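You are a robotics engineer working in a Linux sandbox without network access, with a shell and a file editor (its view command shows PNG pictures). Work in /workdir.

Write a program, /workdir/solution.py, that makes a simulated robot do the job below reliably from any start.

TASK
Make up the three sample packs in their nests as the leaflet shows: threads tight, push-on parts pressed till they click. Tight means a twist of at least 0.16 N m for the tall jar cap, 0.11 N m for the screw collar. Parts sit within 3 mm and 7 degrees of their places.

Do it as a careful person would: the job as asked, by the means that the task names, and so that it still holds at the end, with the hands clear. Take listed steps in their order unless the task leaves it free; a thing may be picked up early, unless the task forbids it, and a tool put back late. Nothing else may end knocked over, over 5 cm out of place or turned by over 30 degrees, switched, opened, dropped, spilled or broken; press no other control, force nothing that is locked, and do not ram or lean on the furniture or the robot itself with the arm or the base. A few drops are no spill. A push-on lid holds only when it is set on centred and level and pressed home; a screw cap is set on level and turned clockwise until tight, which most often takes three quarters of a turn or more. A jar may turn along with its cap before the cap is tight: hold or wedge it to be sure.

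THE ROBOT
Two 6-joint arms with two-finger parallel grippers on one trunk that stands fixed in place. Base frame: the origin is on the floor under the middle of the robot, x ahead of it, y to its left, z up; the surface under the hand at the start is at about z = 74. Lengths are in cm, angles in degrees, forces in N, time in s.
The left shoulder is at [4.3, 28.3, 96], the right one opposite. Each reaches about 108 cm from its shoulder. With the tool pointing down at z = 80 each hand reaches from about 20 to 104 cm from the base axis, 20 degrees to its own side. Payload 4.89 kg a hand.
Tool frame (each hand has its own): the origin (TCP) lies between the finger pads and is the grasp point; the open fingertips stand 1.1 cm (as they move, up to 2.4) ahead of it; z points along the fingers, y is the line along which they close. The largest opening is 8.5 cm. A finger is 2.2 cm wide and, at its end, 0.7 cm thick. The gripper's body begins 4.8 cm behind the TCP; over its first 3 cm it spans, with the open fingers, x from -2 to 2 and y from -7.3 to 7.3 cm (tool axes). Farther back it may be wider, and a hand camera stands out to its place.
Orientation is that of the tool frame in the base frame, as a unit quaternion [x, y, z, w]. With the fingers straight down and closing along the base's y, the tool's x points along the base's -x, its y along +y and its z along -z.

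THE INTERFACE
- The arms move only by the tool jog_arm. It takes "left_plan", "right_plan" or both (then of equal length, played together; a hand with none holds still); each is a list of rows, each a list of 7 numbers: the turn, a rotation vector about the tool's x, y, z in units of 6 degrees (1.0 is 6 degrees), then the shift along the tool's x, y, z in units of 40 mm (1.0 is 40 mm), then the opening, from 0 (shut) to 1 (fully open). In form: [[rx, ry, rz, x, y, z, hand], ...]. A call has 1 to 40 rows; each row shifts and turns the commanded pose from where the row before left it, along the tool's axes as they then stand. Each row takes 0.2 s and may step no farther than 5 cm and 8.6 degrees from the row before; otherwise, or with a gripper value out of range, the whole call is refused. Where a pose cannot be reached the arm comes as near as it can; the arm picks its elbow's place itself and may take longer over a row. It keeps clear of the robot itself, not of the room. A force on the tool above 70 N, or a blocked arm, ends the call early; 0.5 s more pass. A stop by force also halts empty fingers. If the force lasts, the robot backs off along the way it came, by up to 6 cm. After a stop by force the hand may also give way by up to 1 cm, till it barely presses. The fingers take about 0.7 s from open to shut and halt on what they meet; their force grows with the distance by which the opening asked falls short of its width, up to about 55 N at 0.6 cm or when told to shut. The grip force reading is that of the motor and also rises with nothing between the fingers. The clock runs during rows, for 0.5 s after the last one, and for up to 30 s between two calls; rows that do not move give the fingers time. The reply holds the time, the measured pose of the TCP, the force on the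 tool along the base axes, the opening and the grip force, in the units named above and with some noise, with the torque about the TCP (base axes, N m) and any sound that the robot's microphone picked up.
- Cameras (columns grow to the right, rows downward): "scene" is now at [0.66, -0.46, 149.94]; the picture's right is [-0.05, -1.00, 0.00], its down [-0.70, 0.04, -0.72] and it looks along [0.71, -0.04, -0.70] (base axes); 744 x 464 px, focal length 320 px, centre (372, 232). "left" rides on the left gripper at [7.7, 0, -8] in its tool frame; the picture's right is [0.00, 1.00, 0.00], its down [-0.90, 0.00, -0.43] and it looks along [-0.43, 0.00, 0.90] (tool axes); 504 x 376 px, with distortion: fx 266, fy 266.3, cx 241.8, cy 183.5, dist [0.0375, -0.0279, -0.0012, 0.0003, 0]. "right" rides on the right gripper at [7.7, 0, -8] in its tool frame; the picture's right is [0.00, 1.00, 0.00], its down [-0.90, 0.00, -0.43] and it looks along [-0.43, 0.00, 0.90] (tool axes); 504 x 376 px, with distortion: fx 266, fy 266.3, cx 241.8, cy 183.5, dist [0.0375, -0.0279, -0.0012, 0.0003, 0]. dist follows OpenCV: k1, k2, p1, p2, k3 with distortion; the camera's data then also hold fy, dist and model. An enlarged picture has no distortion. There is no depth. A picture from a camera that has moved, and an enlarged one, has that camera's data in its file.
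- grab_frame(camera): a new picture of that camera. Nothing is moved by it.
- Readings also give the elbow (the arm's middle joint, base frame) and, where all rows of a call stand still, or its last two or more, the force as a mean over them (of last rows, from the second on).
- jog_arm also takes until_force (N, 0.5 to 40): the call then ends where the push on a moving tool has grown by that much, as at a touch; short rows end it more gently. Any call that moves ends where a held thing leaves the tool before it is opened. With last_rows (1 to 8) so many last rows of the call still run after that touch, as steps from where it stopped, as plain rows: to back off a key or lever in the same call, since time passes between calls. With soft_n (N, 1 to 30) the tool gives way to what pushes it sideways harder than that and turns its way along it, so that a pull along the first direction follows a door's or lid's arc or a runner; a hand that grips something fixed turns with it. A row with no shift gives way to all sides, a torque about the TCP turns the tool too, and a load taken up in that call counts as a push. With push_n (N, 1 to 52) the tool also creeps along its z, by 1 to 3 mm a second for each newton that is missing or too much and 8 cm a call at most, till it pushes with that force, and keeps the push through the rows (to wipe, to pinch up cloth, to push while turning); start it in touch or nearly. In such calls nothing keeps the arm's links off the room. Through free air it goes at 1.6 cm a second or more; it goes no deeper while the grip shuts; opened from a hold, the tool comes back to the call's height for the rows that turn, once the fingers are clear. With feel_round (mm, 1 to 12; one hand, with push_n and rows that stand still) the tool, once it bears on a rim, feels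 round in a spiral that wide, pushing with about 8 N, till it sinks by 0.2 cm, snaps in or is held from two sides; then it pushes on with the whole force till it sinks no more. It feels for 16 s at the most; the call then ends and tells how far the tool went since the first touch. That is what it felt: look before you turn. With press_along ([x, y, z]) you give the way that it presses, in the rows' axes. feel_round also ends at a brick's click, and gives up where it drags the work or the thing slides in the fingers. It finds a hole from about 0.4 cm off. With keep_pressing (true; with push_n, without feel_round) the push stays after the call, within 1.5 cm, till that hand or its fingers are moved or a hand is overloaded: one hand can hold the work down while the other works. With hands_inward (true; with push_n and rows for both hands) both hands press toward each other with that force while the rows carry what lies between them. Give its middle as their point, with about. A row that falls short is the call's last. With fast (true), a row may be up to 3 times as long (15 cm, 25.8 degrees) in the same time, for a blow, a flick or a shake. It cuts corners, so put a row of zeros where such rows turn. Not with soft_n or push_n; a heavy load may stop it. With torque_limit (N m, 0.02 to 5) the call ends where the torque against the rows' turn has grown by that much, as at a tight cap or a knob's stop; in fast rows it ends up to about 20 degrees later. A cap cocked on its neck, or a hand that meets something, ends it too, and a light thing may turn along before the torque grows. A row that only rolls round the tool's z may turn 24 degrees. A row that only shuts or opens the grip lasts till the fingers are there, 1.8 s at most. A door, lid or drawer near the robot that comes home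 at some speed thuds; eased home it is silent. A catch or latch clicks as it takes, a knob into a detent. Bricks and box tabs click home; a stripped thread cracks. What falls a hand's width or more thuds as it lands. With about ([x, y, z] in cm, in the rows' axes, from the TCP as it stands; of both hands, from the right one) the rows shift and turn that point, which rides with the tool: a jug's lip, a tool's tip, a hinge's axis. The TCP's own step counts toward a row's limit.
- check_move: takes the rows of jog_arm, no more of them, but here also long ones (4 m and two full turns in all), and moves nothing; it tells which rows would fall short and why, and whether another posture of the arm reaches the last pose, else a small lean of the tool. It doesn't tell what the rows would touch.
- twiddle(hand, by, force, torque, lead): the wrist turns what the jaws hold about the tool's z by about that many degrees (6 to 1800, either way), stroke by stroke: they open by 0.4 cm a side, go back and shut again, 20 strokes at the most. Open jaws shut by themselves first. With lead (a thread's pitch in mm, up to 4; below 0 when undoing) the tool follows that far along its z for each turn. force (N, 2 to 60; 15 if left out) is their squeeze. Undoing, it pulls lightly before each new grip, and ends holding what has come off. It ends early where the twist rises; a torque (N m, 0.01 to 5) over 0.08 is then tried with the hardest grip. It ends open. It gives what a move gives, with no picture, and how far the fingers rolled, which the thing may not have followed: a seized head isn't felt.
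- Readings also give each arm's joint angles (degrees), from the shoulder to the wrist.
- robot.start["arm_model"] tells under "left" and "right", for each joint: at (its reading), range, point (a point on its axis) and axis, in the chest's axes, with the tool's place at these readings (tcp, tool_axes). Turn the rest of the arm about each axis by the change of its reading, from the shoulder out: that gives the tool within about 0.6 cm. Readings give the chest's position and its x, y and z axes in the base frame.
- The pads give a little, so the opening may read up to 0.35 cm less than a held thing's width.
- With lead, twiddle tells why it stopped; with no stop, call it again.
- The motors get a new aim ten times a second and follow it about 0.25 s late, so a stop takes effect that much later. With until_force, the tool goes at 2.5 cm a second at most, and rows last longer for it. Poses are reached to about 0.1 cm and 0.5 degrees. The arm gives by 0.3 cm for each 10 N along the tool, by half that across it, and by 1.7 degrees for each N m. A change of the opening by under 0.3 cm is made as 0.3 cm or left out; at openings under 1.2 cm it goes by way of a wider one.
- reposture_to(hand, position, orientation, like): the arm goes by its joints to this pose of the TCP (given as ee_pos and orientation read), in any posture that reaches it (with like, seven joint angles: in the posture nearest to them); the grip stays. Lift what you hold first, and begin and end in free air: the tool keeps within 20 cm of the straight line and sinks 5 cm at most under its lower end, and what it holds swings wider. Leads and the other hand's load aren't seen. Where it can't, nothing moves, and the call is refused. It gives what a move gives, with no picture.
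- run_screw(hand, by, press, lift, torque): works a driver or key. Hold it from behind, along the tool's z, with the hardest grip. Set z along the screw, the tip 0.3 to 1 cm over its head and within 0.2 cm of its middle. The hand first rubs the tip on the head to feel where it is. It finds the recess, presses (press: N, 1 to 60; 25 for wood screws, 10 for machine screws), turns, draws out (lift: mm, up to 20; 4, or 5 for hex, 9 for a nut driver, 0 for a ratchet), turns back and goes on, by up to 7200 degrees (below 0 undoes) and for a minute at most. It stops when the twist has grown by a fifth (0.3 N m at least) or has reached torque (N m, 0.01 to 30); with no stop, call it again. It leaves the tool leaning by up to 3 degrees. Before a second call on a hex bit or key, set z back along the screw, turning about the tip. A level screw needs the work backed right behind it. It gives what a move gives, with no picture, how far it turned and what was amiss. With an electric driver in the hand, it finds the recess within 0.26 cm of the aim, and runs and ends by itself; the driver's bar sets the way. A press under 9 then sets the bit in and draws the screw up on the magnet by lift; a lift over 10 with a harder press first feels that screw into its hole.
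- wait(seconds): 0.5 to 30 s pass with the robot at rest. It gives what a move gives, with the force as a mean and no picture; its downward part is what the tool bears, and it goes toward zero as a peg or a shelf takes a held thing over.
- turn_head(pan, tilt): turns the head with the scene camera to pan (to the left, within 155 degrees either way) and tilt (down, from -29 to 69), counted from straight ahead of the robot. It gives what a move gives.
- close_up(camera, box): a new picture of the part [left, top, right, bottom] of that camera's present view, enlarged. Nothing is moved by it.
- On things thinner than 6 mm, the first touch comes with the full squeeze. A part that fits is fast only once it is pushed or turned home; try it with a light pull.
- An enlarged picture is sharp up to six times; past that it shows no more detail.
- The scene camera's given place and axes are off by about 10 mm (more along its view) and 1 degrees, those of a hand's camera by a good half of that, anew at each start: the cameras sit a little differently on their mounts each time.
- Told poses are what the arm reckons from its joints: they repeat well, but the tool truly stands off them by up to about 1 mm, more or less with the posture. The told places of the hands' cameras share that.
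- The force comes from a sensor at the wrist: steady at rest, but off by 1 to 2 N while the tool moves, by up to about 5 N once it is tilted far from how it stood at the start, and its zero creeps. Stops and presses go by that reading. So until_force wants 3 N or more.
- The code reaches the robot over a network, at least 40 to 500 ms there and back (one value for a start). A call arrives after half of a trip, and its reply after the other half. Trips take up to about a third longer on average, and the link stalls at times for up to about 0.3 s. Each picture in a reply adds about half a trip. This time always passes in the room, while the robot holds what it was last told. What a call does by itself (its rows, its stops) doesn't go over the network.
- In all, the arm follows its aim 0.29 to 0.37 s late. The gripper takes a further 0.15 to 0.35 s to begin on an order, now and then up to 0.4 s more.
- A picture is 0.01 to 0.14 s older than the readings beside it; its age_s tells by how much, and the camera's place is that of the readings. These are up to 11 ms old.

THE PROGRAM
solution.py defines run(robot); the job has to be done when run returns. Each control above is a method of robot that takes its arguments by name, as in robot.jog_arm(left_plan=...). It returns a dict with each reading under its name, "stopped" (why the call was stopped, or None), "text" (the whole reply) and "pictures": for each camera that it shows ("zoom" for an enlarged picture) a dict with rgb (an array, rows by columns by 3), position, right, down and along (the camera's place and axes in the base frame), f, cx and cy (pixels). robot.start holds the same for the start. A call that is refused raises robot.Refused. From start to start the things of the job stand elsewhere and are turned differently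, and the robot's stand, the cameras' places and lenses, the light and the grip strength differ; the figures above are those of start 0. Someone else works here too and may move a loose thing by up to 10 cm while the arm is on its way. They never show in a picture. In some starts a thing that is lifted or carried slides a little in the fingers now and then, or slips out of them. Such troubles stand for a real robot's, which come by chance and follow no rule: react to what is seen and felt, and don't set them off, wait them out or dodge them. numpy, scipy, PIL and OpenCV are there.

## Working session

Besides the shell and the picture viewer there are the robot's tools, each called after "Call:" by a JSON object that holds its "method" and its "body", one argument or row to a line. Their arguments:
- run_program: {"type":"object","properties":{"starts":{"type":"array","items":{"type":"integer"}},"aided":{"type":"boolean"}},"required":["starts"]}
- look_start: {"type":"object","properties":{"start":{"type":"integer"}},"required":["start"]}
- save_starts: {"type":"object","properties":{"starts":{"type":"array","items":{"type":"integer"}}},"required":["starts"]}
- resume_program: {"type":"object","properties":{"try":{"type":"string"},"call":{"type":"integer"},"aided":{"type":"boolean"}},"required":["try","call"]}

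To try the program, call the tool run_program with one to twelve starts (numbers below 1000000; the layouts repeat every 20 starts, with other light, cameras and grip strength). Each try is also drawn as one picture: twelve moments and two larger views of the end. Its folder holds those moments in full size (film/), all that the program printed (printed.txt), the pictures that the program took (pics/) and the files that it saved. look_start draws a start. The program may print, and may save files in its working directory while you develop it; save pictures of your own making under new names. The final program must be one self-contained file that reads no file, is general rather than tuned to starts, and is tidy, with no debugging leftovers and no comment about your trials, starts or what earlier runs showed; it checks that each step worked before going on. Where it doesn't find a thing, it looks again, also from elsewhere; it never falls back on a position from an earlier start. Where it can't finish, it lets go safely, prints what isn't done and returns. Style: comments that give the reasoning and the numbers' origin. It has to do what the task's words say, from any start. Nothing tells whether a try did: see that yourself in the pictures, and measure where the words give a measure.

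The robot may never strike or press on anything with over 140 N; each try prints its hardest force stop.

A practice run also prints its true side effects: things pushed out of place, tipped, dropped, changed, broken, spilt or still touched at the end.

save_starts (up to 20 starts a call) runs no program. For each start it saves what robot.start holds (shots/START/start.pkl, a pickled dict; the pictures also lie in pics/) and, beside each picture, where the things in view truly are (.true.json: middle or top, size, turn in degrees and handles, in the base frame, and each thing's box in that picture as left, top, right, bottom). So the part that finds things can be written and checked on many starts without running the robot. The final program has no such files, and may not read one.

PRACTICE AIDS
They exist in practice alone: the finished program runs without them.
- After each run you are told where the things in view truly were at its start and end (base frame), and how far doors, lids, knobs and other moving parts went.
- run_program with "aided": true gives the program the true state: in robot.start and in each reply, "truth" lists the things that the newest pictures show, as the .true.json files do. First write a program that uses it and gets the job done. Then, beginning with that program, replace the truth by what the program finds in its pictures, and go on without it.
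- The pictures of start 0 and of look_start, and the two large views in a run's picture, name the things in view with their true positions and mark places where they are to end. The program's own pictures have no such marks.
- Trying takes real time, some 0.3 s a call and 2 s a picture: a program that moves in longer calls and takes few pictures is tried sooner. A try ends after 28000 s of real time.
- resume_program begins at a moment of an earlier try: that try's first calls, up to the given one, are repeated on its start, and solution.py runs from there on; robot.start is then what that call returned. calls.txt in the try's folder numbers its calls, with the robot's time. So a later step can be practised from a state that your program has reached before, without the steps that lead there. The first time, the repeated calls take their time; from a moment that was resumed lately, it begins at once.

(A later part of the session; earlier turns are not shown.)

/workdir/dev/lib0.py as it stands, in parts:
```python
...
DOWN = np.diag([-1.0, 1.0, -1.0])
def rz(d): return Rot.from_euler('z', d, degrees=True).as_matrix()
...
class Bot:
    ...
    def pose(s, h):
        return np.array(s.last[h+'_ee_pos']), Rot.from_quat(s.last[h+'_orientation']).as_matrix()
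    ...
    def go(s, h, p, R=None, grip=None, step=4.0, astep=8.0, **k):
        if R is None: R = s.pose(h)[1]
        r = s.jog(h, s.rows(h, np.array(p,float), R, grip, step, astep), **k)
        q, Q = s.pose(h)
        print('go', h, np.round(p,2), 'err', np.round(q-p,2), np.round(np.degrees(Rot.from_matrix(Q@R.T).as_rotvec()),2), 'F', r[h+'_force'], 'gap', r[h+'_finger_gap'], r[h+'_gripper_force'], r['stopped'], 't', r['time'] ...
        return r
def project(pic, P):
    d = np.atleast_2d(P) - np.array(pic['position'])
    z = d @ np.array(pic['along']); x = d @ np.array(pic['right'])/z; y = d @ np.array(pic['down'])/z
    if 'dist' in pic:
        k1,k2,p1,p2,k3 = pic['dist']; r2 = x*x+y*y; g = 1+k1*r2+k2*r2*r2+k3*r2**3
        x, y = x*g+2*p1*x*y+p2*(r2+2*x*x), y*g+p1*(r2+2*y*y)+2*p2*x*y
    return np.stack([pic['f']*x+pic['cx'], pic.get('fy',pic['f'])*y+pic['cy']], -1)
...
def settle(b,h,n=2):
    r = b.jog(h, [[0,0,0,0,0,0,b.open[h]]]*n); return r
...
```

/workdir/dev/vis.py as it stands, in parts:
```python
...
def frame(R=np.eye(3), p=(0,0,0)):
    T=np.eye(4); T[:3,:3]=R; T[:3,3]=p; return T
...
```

View /tmp/t.png

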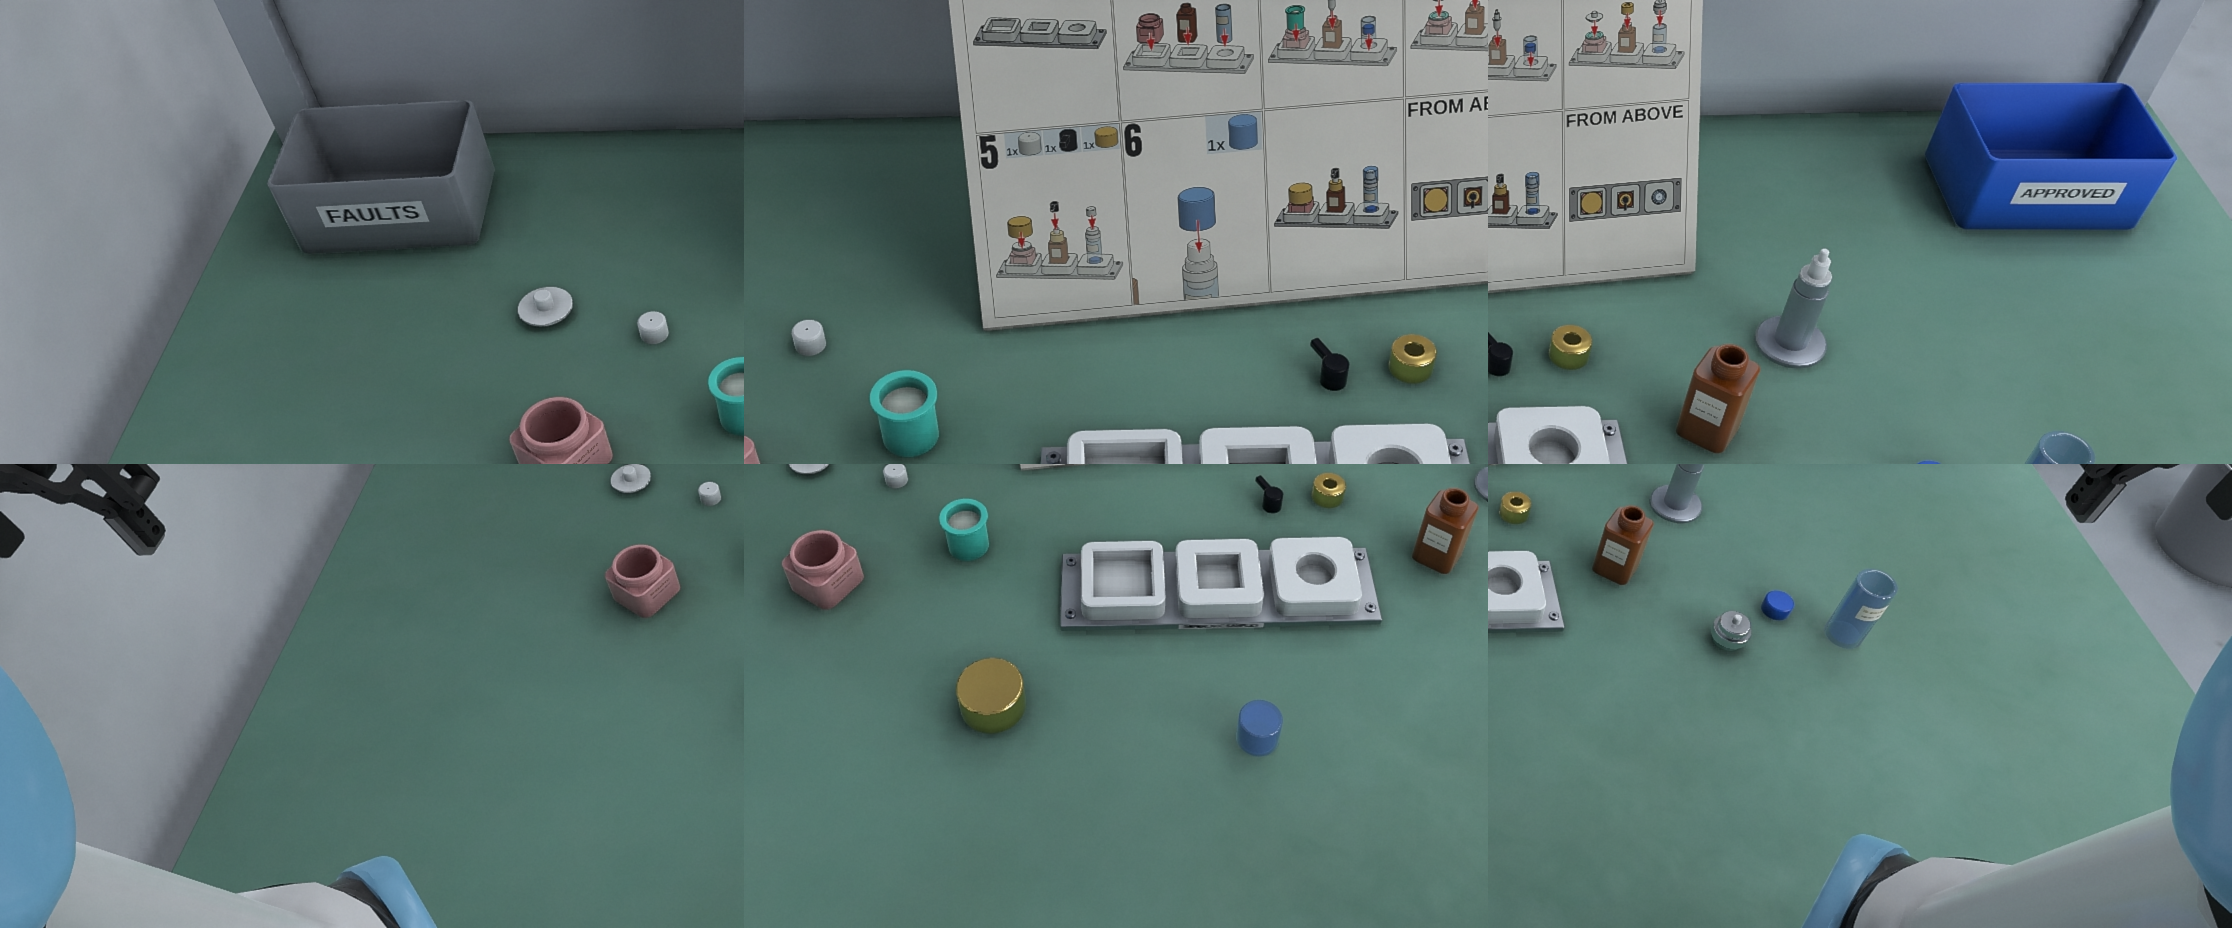

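View /tmp/h.png

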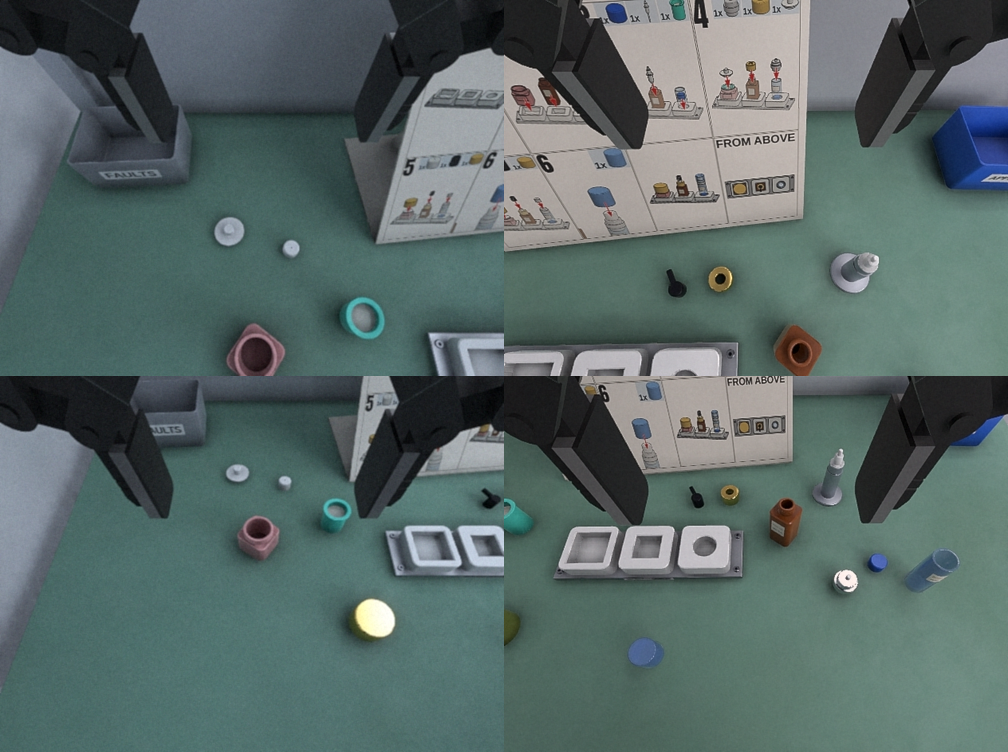

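```bash
cd /workdir; df -h . | tail -1; cat > dev/c2.py <<'E'
def run(robot):
    b=Bot(robot); out=[]
    b.go('right',[42,-54,104],DOWN)
    b.last=robot.turn_head(pan=0,tilt=25)
    pic=robot.grab_frame(camera='scene')['pictures']['scene']
    c=pic['position']+68*pic['along']+8*pic['down']
    for yaw,g in ((0,1.),(0,.45),(0,0.),(90,0.),(-90,.5)):
        R=np.column_stack([-pic['along'],-pic['right'],pic['down']])
        if np.linalg.det(R)<0: R[:,1]*=-1
        R=R@rz(yaw)
        b.go('left',c,R,grip=g); settle(b,'left',4); p,R=b.pose('left')
        u=project(pic,p+R@[0,0,-12])[0]; h=20*pic['f']/68; w=h*744/464
        z=robot.close_up(camera='scene',box=[int(u[0]-w),int(u[1]-h),int(u[0]+w),int(u[1]+h)])['pictures']['zoom']
        u=project(pic,p+R@[0,0,-5])[0]; h=9*pic['f']/68; w=h*744/464
        z2=robot.close_up(camera='scene',box=[int(u[0]-w),int(u[1]-h),int(u[0]+w),int(u[1]+h)])['pictures']['zoom']
        out.append((z,z2,p,R,b.last['left_finger_gap'],b.last['left_joint angles']))
    pickle.dump(out,open('data.pkl','wb'))
E
cat dev/lib0.py dev/c2.py > solution.py
```

```text
/dev/vda        252G  1.8G   80G   3% /
```

Call:
{"method": "run_program", "body": {
  "starts": [0],
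  "aided": true
}}

```text
start 0: the program ran to its end; ended at 27 s after 23 calls; force stops 0; side effects: none; picture: runs/013_start0/film.png
truly, at the start (base frame, cm): square jar middle [65.2, -4.5, 76.3], turned -47.0 degrees; refill pod middle [73.9, 32.5, 76.2], turned -28.0 degrees; sealing disc middle [97.5, 39.3, 75.0], turned -149.0 degrees; square bottle middle [94.3, -22.4, 78.0], turned 22.0 degrees; dip tube pump middle [82.9, -17.7, 79.2], turned -65.0 degrees; airless barrel middle [79.3, -39.3, 77.9], turned 155.0 degrees; follower piston middle [69.5, -13.6, 74.8], turned 4.0 degrees; tall jar cap middle [60.9, 15.8, 75.5], turned 42.0 degrees; screw collar middle [59.8, -22.8, 74.9], turned 29.0 degrees; spout head middle [86.1, -32.6, 75.0], turned 25.0 degrees; airless pump middle [72.5, -45.2, 75.8], turned 143.0 degrees; airless actuator middle [90.5, 40.4, 74.8], turned 143.0 degrees; blue overcap middle [85.5, 32.0, 75.5], turned 84.0 degrees; dip tube stand middle [82.9, -17.7, 77.6], turned -65.0 degrees
truly, at the end (base frame, cm): square jar middle [65.2, -4.5, 76.3], turned -47.0 degrees; refill pod middle [73.9, 32.5, 76.2], turned -28.0 degrees; sealing disc middle [97.5, 39.3, 75.0], turned -149.0 degrees; square bottle middle [94.3, -22.4, 78.0], turned 22.0 degrees; dip tube pump middle [82.9, -17.7, 79.2], turned -65.0 degrees; airless barrel middle [79.3, -39.3, 77.9], turned 155.0 degrees; follower piston middle [69.5, -13.6, 74.8], turned 4.0 degrees; tall jar cap middle [60.9, 15.8, 75.5], turned 42.0 degrees; screw collar middle [59.8, -22.8, 74.9], turned 29.0 degrees; spout head middle [86.1, -32.6, 75.0], turned 25.0 degrees; airless pump middle [72.5, -45.2, 75.8], turned 143.0 degrees; blue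 overcap middle [85.5, 32.0, 75.5], turned 84.0 degrees
go right [ 42 -54 104] err [-0.05  0.03 -0.06] [ 0.11 -0.23  0.  ] F [-0.2, 0.0, 0.1] gap 8.53 0.1 None t 2.3 []
go left [6.0220e+01 9.0000e-02 1.1732e+02] err [-0.04  0.08  0.05] [-0.   -0.41 -0.07] F [0.0, -0.3, -0.2] gap 8.53 0.0 None t 6.1 []
go left [6.0220e+01 9.0000e-02 1.1732e+02] err [-0.03  0.01 -0.04] [-0.    0.28 -0.07] F [-0.3, -0.2, 0.1] gap 3.88 0.1 None t 9.4 []
go left [6.0220e+01 9.0000e-02 1.1732e+02] err [ 0.06 -0.03 -0.01] [-0.    0.28 -0.07] F [-0.3, -0.3, -0.1] gap 0.0 44.6 None t 12.7 []
go left [6.0220e+01 9.0000e-02 1.1732e+02] err [ 0.01 -0.    0.05] [-0.11 -0.18  0.2 ] F [-0.1, -0.1, -0.1] gap 0.0 43.9 None t 17.6 []
go left [6.0220e+01 9.0000e-02 1.1732e+02] err [0.12 0.01 0.  ] [ 0.08  0.07 -0.09] F [-0.4, 0.0, 0.1] gap 4.28 0.0 None t 24.8 []
```

```bash
cd /workdir; cat > /tmp/a.py <<'E'
import sys; sys.path.insert(0,'dev')
from lib0 import *
D=pickle.load(open('runs/013_start0/data.pkl','rb'))
def grid(z,p,R,step,ax):
    im=(255*(z['rgb']/255)**.6).astype(np.uint8).copy()
    for a in np.arange(-12,13,step):
        for b in np.arange(-36,4,step):
            q=np.zeros(3);q[ax]=a;q[2]=b
            u=project(z,p+R@q)[0]
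            cv2.circle(im,(int(u[0]),int(u[1])),3 if a==0 and b==0 else 1,(255,0,0) if (a%(step*2)==0 and b%(step*2)==0) else (255,255,0),-1)
    return im
A=[grid(d[1],d[2],d[3],1,1 if k<3 else 0) for k,d in enumerate(D[:4])]
B=[grid(D[k][0],D[k][2],D[k][3],2,1 if k<3 else 0) for k in (0,3)]
cv2.imwrite('/tmp/a.png',np.vstack([np.hstack(A[:2]),np.hstack(A[2:]),np.hstack(B)])[...,::-1])
E
python3 /tmp/a.py
```

```text
(no output)
```

View /tmp/a.png

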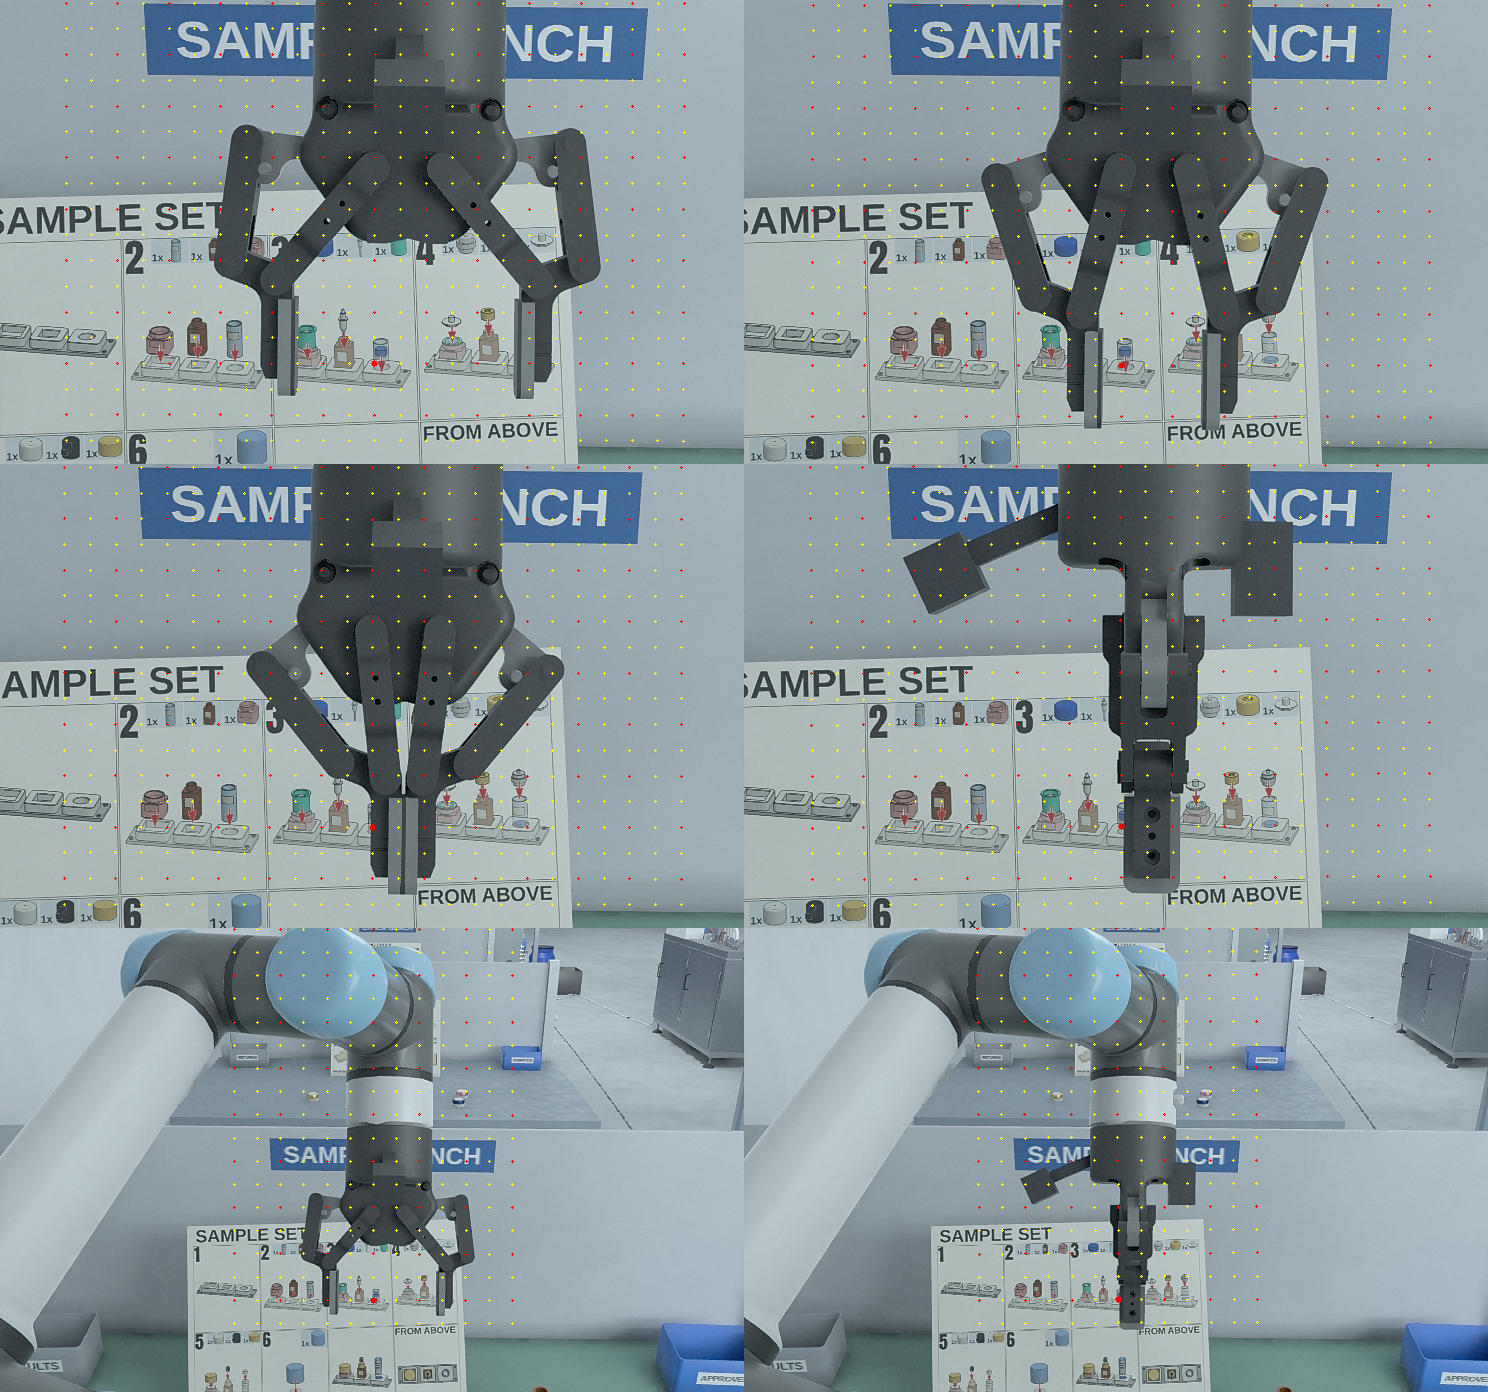

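```bash
mkdir -p /workdir/src; cd /workdir/src; cat > a_geom.py <<'E'
import cv2
import numpy as np
from scipy.spatial.transform import Rotation

cv2.setNumThreads(1)

# ---------------------------------------------------------------------------
# Poses: 4 x 4 matrices, centimetres and degrees
# ---------------------------------------------------------------------------


def pose(turn=np.eye(3), at=(0, 0, 0)):
    matrix = np.eye(4)
    matrix[:3, :3], matrix[:3, 3] = turn, at
    return matrix


def shift(x=0.0, y=0.0, z=0.0):
    return pose(at=(x, y, z))


def spin(x=0.0, y=0.0, z=0.0):
    return pose(Rotation.from_rotvec([x, y, z], degrees=True).as_matrix())


def nudge(six):
    """A small pose from three shifts and a rotation vector."""
    return shift(*six[:3]) @ spin(*six[3:])


def inverse(frame):
    return pose(frame[:3, :3].T, -frame[:3, :3].T @ frame[:3, 3])


def apply(frame, points):
    return np.asarray(points, float) @ frame[:3, :3].T + frame[:3, 3]


def rotvec(frame):
    return Rotation.from_matrix(frame[..., :3, :3]).as_rotvec(degrees=True)


def tilt(frame):
    return np.degrees(np.arccos(np.clip(frame[2, 2], -1, 1)))


def yaw(frame):
    """The turn about the vertical that is left once the tilt is taken out."""
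    return np.degrees(np.arctan2(frame[1, 0] - frame[0, 1], frame[0, 0] + frame[1, 1]))


def wrap(angle, period=360):
    return (angle + period / 2) % period - period / 2


def apart(one, other):
    return np.linalg.norm(one[:2, 3] - other[:2, 3])


# ---------------------------------------------------------------------------
# Shapes
# ---------------------------------------------------------------------------


class Solid:
    """A turned body, or with `corner` (a radius) a square one, about the z axis.

    The profile lists (radius, height) counter-clockwise. A third number breaks
    that edge: above zero it is a fillet's radius, below zero a chamfer's width.
    """

    CELL = 0.02

    def __init__(self, profile, corner=None, place=np.eye(4)):
        points, creases = [], []
        for i, (r, z, *edge) in enumerate(profile):
            here = np.array([r, z], float)
            back, on = (np.array(profile[(i + k) % len(profile)][:2]) - here for k in (-1, 1))
            back, on = back / np.linalg.norm(back), on / np.linalg.norm(on)
            if not edge:
                points.append(here)
                creases.append(r > 0 and back[0] * on[1] - back[1] * on[0] < -0.7)
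            elif edge[0] < 0:
                points += [here - edge[0] * back, here - edge[0] * on]
                creases += [False, False]
            else:
                for t in np.radians(np.linspace(0, 90, 5)):
                    points.append(here + edge[0] * (back * (1 - np.sin(t)) + on * (1 - np.cos(t))))
                creases += [False, False, True, False, False]
        self.profile = np.array(points + points[:1])
        self.creases, self.place = np.array(creases), place
        radius, self.low = self.profile[:, 0].max(), self.profile[:, 1].min()
        self.flat = 0.0 if corner is None else radius - corner
        if corner is None:
            angles, feet = np.linspace(0, 360, 49), np.zeros((49, 2))
        else:
            side = [(0, u) for u in np.linspace(-1, 1, 8)[:-1]] + [(a, 1) for a in range(0, 90, 18)]
            ring = [(90 * k + a, apply(spin(z=90 * k), (1, u, 0))[:2]) for k in range(4) for a, u in side]
            angles, feet = (np.array(column) for column in zip(*ring, ring[0]))
        self.out = np.stack([np.cos(np.radians(angles)), np.sin(np.radians(angles))], 1)
        r, z = self.profile.T[:, :, None, None]
        across = feet * np.minimum(r, self.flat) + self.out * np.maximum(r - self.flat, 0)
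        self.mesh = np.concatenate([across, z + 0 * across[..., :1]], 2)
        run = np.diff(self.profile, axis=0)
        dr, dz = (run / np.linalg.norm(run, axis=1, keepdims=True)).T[:, :, None, None]
        self.normals = np.concatenate([dz * self.out, -dr + 0 * self.out[:, :1]], 2)
        self.rings = apply(place, self.mesh)
        cells = np.int32(np.round((self.profile - [0, self.low]) / self.CELL)) + [0, 2]
        section = cv2.fillPoly(np.zeros(cells.max(0)[::-1] + 3, np.uint8), [np.int32(cells)], 1)
        self.section = cv2.erode(section, np.ones((3, 3))) > 0

    def contains(self, points):
        points = apply(inverse(self.place), points)
        r = np.linalg.norm(np.maximum(abs(points[..., :2]) - self.flat, 0), axis=-1) + self.flat
        rows, columns = self.section.shape
        row = np.clip(((points[..., 2] - self.low) / self.CELL + 2.5).astype(int), 0, rows - 1)
        return self.section[row, np.minimum((r / self.CELL + 0.5).astype(int), columns - 1)]

    def edges(self, eye):
        """Points and tangents of the lines that a camera at `eye` sees as edges."""
        facing = ((apply(inverse(self.place), eye) - self.mesh[:-1]) * self.normals).sum(2)
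        front, before = facing > 0, np.roll(facing > 0, 1, 0)
        convex = np.cross(np.roll(self.normals[:, 0], 1, 0), self.normals[:, 0])[:, 1:2] < 0
        real = self.profile[:-1, :1] > 0
        rims = (front != before) & convex & real | front & before & self.creases[:, None]
        i, j = np.nonzero(rims[:, :-1])
        points, tangents = [self.mesh[i, j]], [np.c_[-self.out[j, 1], self.out[j, 0], 0 * j]]
        flanks = (front[:, :-1] != front[:, 1:]) & (self.normals[:, :1, 0] > 0.3) & real
        for i, j in zip(*np.nonzero(flanks)):
            share = facing[i, j] / (facing[i, j] - facing[i, j + 1])
            low, high = self.mesh[i:i + 2, j] * (1 - share) + self.mesh[i:i + 2, j + 1] * share
            length = np.linalg.norm(high - low)
            count = int(length / 0.2)
            points.append(low + (np.arange(count)[:, None] + 0.5) / max(count, 1) * (high - low))
            tangents.append(np.tile((high - low) / length, (count, 1)))
        return apply(self.place, np.vstack(points)), np.vstack(tangents) @ self.place[:3, :3].T


class Shape:
    """A rigid thing made of solids; its origin is the middle of its foot."""

    def __init__(self, *solids):
        self.solids = solids
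        self.points = np.vstack([solid.rings[:, ::2].reshape(-1, 3) for solid in solids])
        self.height = self.points[:, 2].max()
        self.middle = np.array([0, 0, self.height / 2])
        self.size = np.linalg.norm(self.points - self.middle, axis=1).max()

    def slices(self, frame):
        """Convex pieces whose union is the shape with its holes filled."""
        for solid in self.solids:
            rings = apply(frame, solid.rings)
            for i in np.nonzero(solid.normals[:, 0, 0] > 0.01)[0]:
                yield rings[i:i + 2].reshape(-1, 3)

    def edges(self, frame, eye):
        local = apply(inverse(frame), eye)
        points, tangents = map(np.vstack, zip(*(solid.edges(local) for solid in self.solids)))
        points, tangents = apply(frame, points), tangents @ frame[:3, :3].T
        seen = ~self.hides(frame, points, eye)
        return points[seen], tangents[seen]

    def hides(self, frame, points, eye):
        """Which points lie behind the shape: their rays are followed in steps of 1 mm."""
        points, eye = apply(inverse(frame), points), apply(inverse(frame), eye)
        rays = (eye - points) / np.linalg.norm(eye - points, axis=1, keepdims=True)
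        nearest = ((self.middle - points) * rays).sum(1)
        steps = np.maximum(nearest[:, None] + np.arange(-self.size, self.size, 0.1), 0.15)
        samples = points[:, None] + rays[:, None] * steps[..., None]
        return np.any([solid.contains(samples).any(1) for solid in self.solids], 0)


# The sizes below were measured on the parts with the hand cameras and the jaws.
JAR = Shape(
    Solid([(0, 0), (2.6, 0, -0.12), (2.6, 3.7, -0.12), (0, 3.7)], corner=0.9),
    Solid([(1.935, 3.6), (2.3, 3.6), (2.3, 4.7, 0.1), (1.935, 4.7, 0.1)]))
POD = Shape(Solid([(0, 0), (1.9, 0, -0.2), (1.9, 4.2), (2.19, 4.2), (2.19, 4.4, 0.06),
                   (1.6, 4.4, 0.06), (1.6, 3.3), (0, 3.3)]))
DISC = Shape(Solid([(0, 0), (1.57, 0, -0.12), (1.57, 0.6), (2.15, 0.6), (2.15, 0.85, 0.04),
                    (0.68, 0.85), (0.68, 2.0, 0.1), (0, 2.0)]))
CAP = Shape(Solid([(0, 2.8), (2.38, 2.8), (2.38, 0, 0.08), (2.75, 0, 0.05), (2.75, 3.1, 0.2), (0, 3.1)]))
BOTTLE = Shape(
    Solid([(0, 0), (1.9, 0, -0.12), (1.9, 6.7, -0.12), (0, 6.7)], corner=0.55),
    Solid([(0.8, 6.6), (1.2, 6.6), (1.2, 8.0, 0.1), (0.8, 8.0, 0.1)]))
DIP_PUMP = Shape(Solid([(0, 0), (0.25, 0, 0.08), (0.25, 3.6), (0.77, 4.5), (0.77, 6.5), (1.1, 6.5),
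                        (1.1, 6.7, 0.04), (0.65, 6.7), (0.65, 8.1, 0.1), (0.34, 8.1),
                        (0.34, 9.0, 0.12), (0, 9.0)]))
COLLAR = Shape(Solid([(0.7, 1.6), (1.27, 1.6), (1.27, 0, 0.06), (1.55, 0, 0.03), (1.55, 1.9, 0.15),
                      (0.7, 1.9, 0.03)]))
SPOUT = Shape(
    Solid([(0, 1.0), (0.35, 1.0), (0.35, 0, 0.08), (0.95, 0, 0.03), (0.95, 2.0, 0.15), (0, 2.0)]),
    Solid([(0, 0.6), (0.35, 0.6), (0.35, 2.65, 0.08), (0, 2.65)], 0.12, shift(z=1.63) @ spin(y=-90)))
BARREL = Shape(Solid([(0, 0), (1.7, 0, 0.1), (1.7, 7.8, 0.08), (1.36, 7.8, 0.08), (1.36, 0.4), (0, 0.4)]))
PISTON = Shape(Solid([(0, 0), (1.32, 0, -0.2), (1.32, 1.6, 0.1), (0, 1.6)]))
AIR_PUMP = Shape(Solid([(0, 0), (1.32, 0, -0.13), (1.32, 1.0), (1.7, 1.0), (1.7, 2.0, 0.03), (1.39, 2.0),
                        (1.39, 2.9, 0.1), (0.35, 2.9), (0.35, 3.7, 0.12), (0, 3.7)]))
ACTUATOR = Shape(Solid([(0, 1.0), (0.35, 1.0), (0.35, 0, 0.08), (1.1, 0, 0.03), (1.1, 1.6, 0.2), (0, 1.6)]))
OVERCAP = Shape(Solid([(0, 2.9), (1.44, 2.9), (1.44, 0, 0.05), (1.74, 0, 0.03), (1.74, 3.1, 0.15), (0, 3.1)]))
STAND = Shape(Solid([(0, 0), (2.7, 0), (2.7, 0.4, 0.1), (1.25, 0.4), (1.25, 6.0), (1.1, 6.0), (1.1, 7.2),
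                     (0, 7.2)]))
E
cat > /tmp/a.py <<'E'
import sys,pickle,re; sys.path.insert(0,'/workdir/src')
from a_geom import *
SH={'square jar':JAR,'refill pod':POD,'sealing disc':DISC,'tall jar cap':CAP,'square bottle':BOTTLE,'screw collar':COLLAR,'spout head':SPOUT,'airless barrel':BARREL,'follower piston':PISTON,'airless pump':AIR_PUMP,'airless actuator':ACTUATOR,'blue overcap':OVERCAP,'dip tube stand':STAND}
def proj(pic,P):
    R=np.column_stack([pic['right'],pic['down'],pic['along']]); C=(P-pic['position'])@R
    return pic['f']*C[:,:2]/C[:,2:]+[pic['cx']-.5,pic['cy']-.5],C[:,2].mean()
import collections
out=collections.defaultdict(list)
for s in range(1,7):
    d=pickle.load(open(f'/workdir/runs/012_start{s}/data.pkl','rb'))
    for kind,pic in [(0,t) for t in d['tiles']]+[(1,h['pic']) for h in d['hand']]:
        L=np.log(cv2.GaussianBlur(pic['rgb'].astype(np.float32),(0,0),1)+6)
        F=np.dstack([L[...,0]-L[...,1],L[...,2]-L[...,1],L.mean(2)])
        g=(F[...,0]<-.15)&(F[...,1]<.05)&(F[...,1]>F[...,0]); m=np.median(F[g],0); F-=m
        out['mat'].append((kind,F[g][::300]))
        fg=((np.hypot(F[...,0],F[...,1])>.17)|(F[...,2]<-1)).astype(np.float32)
        for n,sh in SH.items():
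            t=d['truth'].get(n)
            if not t: continue
            T=shift(*t['centre'][:2],74)@spin(z=t['yaw']-90)@shift(.85 if sh is SPOUT else 0)if 0 else shift(*t['centre'][:2],74)@spin(z=t['yaw']+90)@shift(.85 if sh is SPOUT else 0)
            M=np.zeros(fg.shape,np.uint8)
            for P in sh.slices(T):
                u,z=proj(pic,P); 
                if z>5 and abs(u).max()<3000: cv2.fillConvexPoly(M,cv2.convexHull(np.int32(u)),1)
            if not M.any() or M[:20].any() or M[-20:].any() or M[:,:20].any() or M[:,-20:].any(): continue
            ring=cv2.dilate(M,np.ones((9,9)))-M; K=M/M.sum()-ring/ring.sum()
            ys,xs=np.nonzero(ring); K=K[ys.min():ys.max()+1,xs.min():xs.max()+1].astype(np.float32)
            r=int(2.5*pic['f']/z); y0=max(ys.min()-r,0);x0=max(xs.min()-r,0)
            S=cv2.matchTemplate(fg[y0:ys.max()+r,x0:xs.max()+r],K,cv2.TM_CCORR)
            dy,dx=np.unravel_index(S.argmax(),S.shape)
            if S.max()<.55: continue
            M=cv2.erode(np.roll(M,(y0+dy-ys.min(),x0+dx-xs.min()),(0,1)),np.ones((3,3)))
            v=F[M>0]; out[n].append((kind,v[np.random.randint(len(v),size=150)]))
im=np.full((3*400,5*400,3),255,np.uint8)
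for k,(n,v) in enumerate(out.items()):
    ox,oy=k%5*400+150,k//5*400+220
    for t in np.arange(-1,1.6,.5):
        cv2.line(im,(int(ox+t*130),oy-190),(int(ox+t*130),oy+170),(200,200,200) if t else (0,0,0),1); cv2.line(im,(ox-140,int(oy-t*130)),(ox+240,int(oy-t*130)),(200,200,200) if t else (0,0,0),1)
    for kind,p in v:
        for a,b,l in p: im[int(np.clip(oy-b*130,0,1199)),int(np.clip(ox+a*130,0,1999))]=(255,0,0) if kind else (0,0,255)
    A=np.vstack([p for _,p in v]); print(n,len(v),np.percentile(A,[5,50,95],axis=0).T.round(2).tolist())
    cv2.putText(im,n,(ox-140,oy-195),0,.6,(0,0,0),1)
cv2.imwrite('/tmp/a.png',im)
E
python3 /tmp/a.py
```

```text
mat 60 [[-0.02, -0.0, 0.03], [-0.01, 0.0, 0.02], [-0.32, -0.0, 0.12]]
sealing disc 17 [[0.23, 0.26, 0.27], [0.09, 0.1, 0.11], [0.26, 0.54, 0.65]]
airless actuator 23 [[0.18, 0.25, 0.27], [0.08, 0.1, 0.11], [-0.09, 0.56, 0.69]]
blue overcap 16 [[-0.09, -0.02, 0.07], [0.24, 0.41, 0.46], [-0.28, 0.01, 0.18]]
square jar 16 [[0.44, 0.57, 0.79], [0.07, 0.11, 0.13], [-0.97, -0.09, 0.32]]
tall jar cap 15 [[0.12, 0.38, 0.43], [-0.56, -0.42, -0.12], [-0.57, 0.1, 0.86]]
square bottle 13 [[0.27, 0.64, 0.9], [-0.5, -0.26, -0.0], [-1.41, -0.69, -0.07]]
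spout head 14 [[-0.08, 0.1, 0.24], [0.01, 0.16, 0.26], [-2.02, -1.26, -0.48]]
airless barrel 11 [[-0.08, -0.01, 0.19], [0.04, 0.23, 0.31], [-0.35, -0.15, 0.13]]
follower piston 17 [[-0.48, -0.24, -0.01], [0.48, 0.72, 0.79], [-1.06, -0.22, 0.1]]
refill pod 17 [[-0.71, -0.49, 0.23], [-0.01, 0.02, 0.05], [-0.51, 0.01, 0.34]]
screw collar 23 [[0.11, 0.37, 0.43], [-0.57, -0.4, -0.16], [-0.92, -0.1, 0.53]]
dip tube stand 17 [[0.07, 0.19, 0.25], [0.09, 0.13, 0.17], [-0.38, -0.01, 0.48]]
airless pump 10 [[-0.0, 0.24, 0.33], [0.01, 0.08, 0.13], [-0.36, 0.18, 0.76]]
```

View /tmp/a.png

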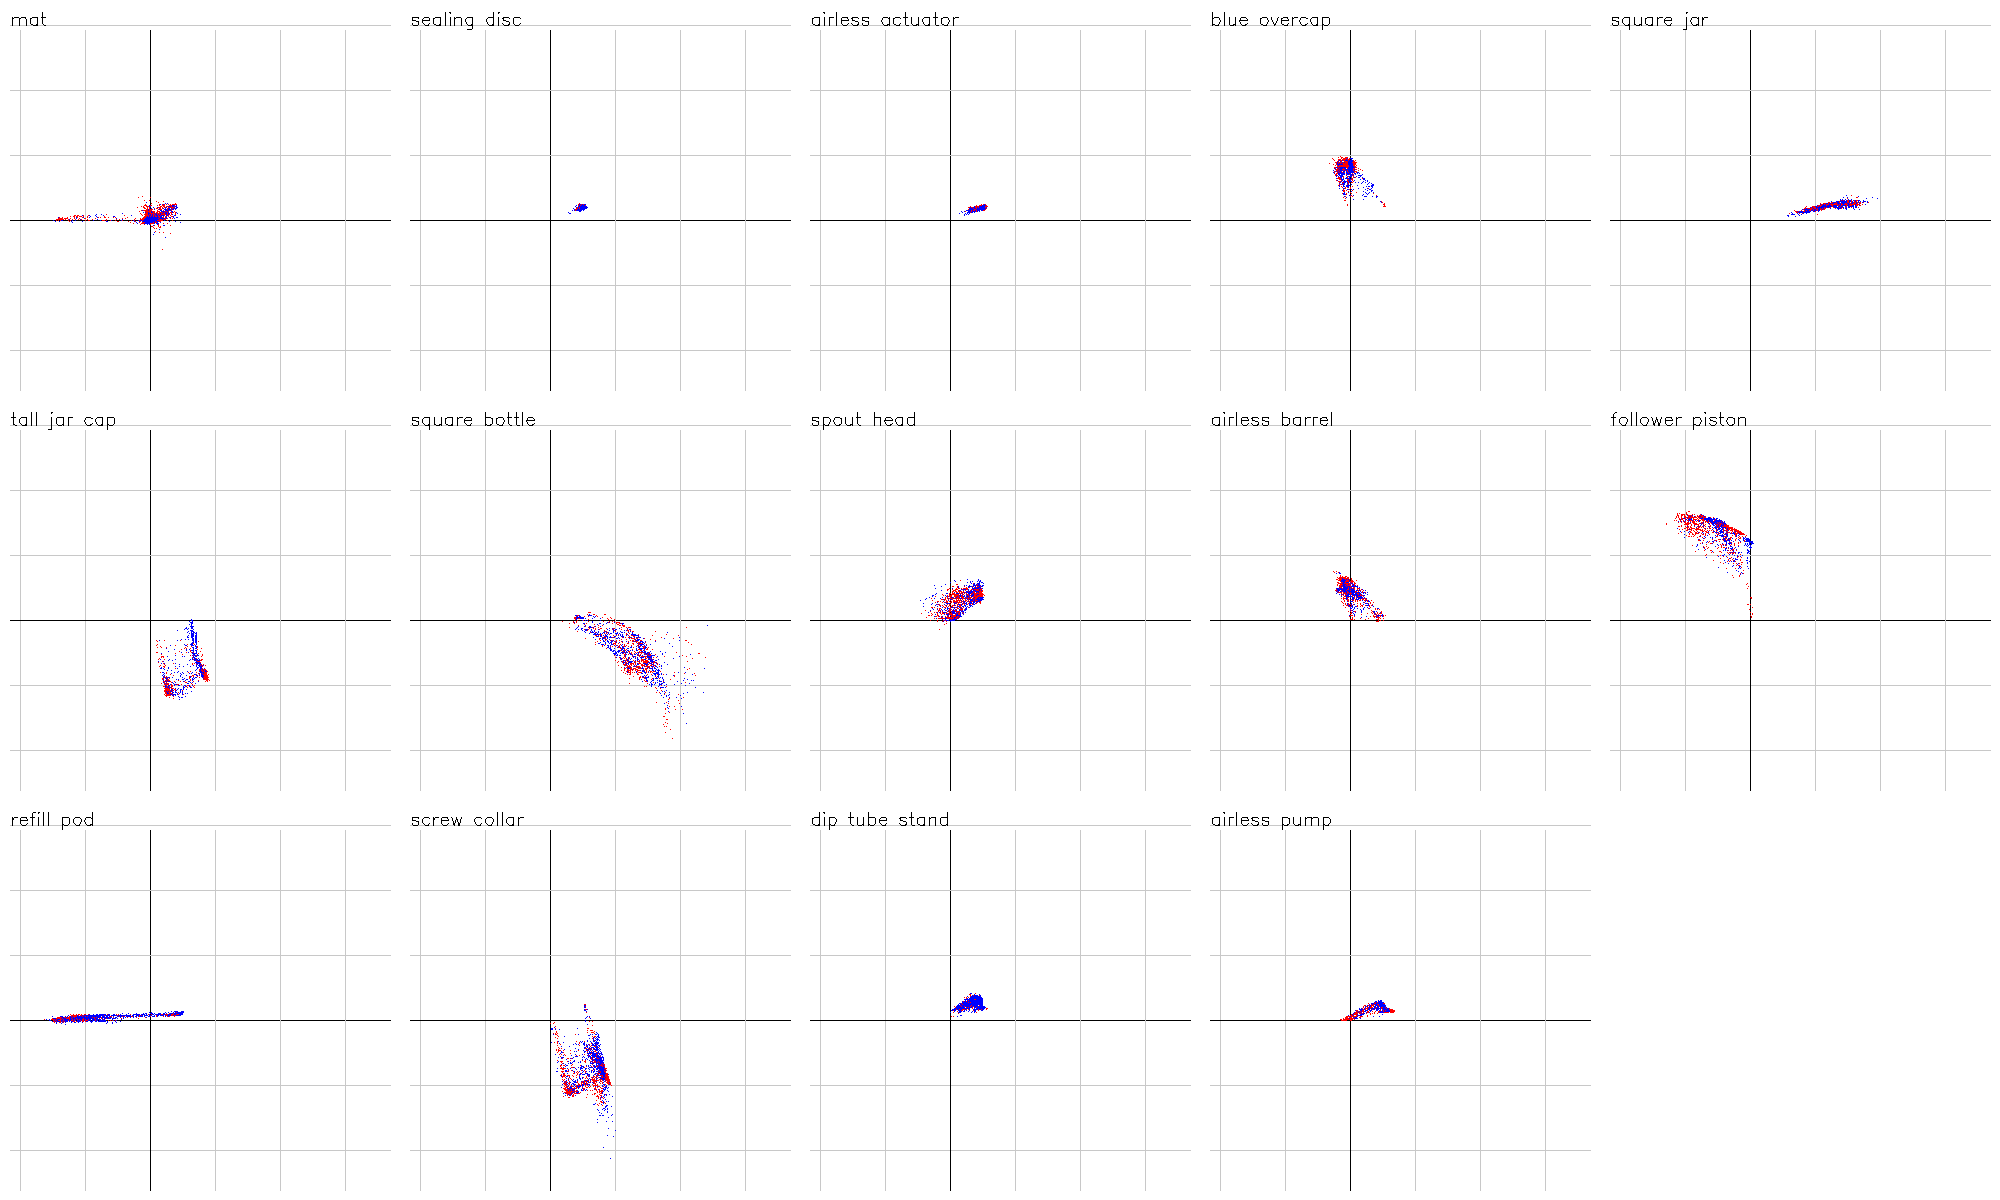

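```bash
cd /workdir; cat > /tmp/a.py <<'E'
import pickle,numpy as np,cv2
R=[]
for s in range(40):
    d=pickle.load(open(f'shots/{s}/start.pkl','rb'))
    for c,pic in d['pictures'].items():
        L=np.log(cv2.GaussianBlur(pic['rgb'].astype(np.float32),(0,0),1)+6)
        F=np.dstack([L[...,0]-L[...,1],L[...,2]-L[...,1],L.mean(2)])
        H,W=L.shape[:2]
        p=(F[290:320,250:500] if c=='scene' else F[10:120,100:400]).reshape(-1,3)
        m=np.median(p,0); R.append([c=='scene',*m,np.median(abs(p-m),0)[0],s])
R=np.array(R)
for k in (1,0):
    print(np.percentile(R[R[:,0]==k][:,1:5],[0,5,50,95,100],axis=0).round(3))
print(R[np.argsort(R[:,1])[-5:]].round(2))
E
python3 /tmp/a.py; python3 - <<'E'
import pickle,cv2,numpy as np
S={s['tag']:s for s in pickle.load(open('/workdir/runs/006_start0/shots.pkl','rb'))}
M=np.vstack([np.hstack([S[n+' '+t]['pic']['rgb'][::-1,::-1] for t in ('hover','around','held')]) for n in ('square jar','square bottle','airless barrel')])
cv2.imwrite('/tmp/a.png',M[...,::-1])
E
```

```text
[[-3.960e-01 -1.710e-01  4.374e+00  5.000e-03]
 [-3.510e-01 -1.360e-01  4.533e+00  6.000e-03]
 [-3.030e-01 -8.200e-02  4.700e+00  8.000e-03]
 [-2.600e-01 -1.600e-02  4.896e+00  1.000e-02]
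 [-2.510e-01 -5.000e-03  5.029e+00  1.100e-02]]
[[-0.398 -0.148  4.507  0.006]
 [-0.36  -0.132  4.628  0.007]
 [-0.301 -0.086  4.78   0.011]
 [-0.253 -0.006  4.981  0.019]
 [-0.22   0.022  5.042  0.029]]
[[ 1.00e+00 -2.50e-01 -7.00e-02  4.90e+00  1.00e-02  1.20e+01]
 [ 0.00e+00 -2.50e-01 -1.10e-01  4.72e+00  1.00e-02  2.70e+01]
 [ 0.00e+00 -2.40e-01 -8.00e-02  4.85e+00  1.00e-02  6.00e+00]
 [ 0.00e+00 -2.30e-01 -1.10e-01  4.98e+00  1.00e-02  3.60e+01]
 [ 0.00e+00 -2.20e-01 -8.00e-02  4.88e+00  2.00e-02  1.20e+01]]
```

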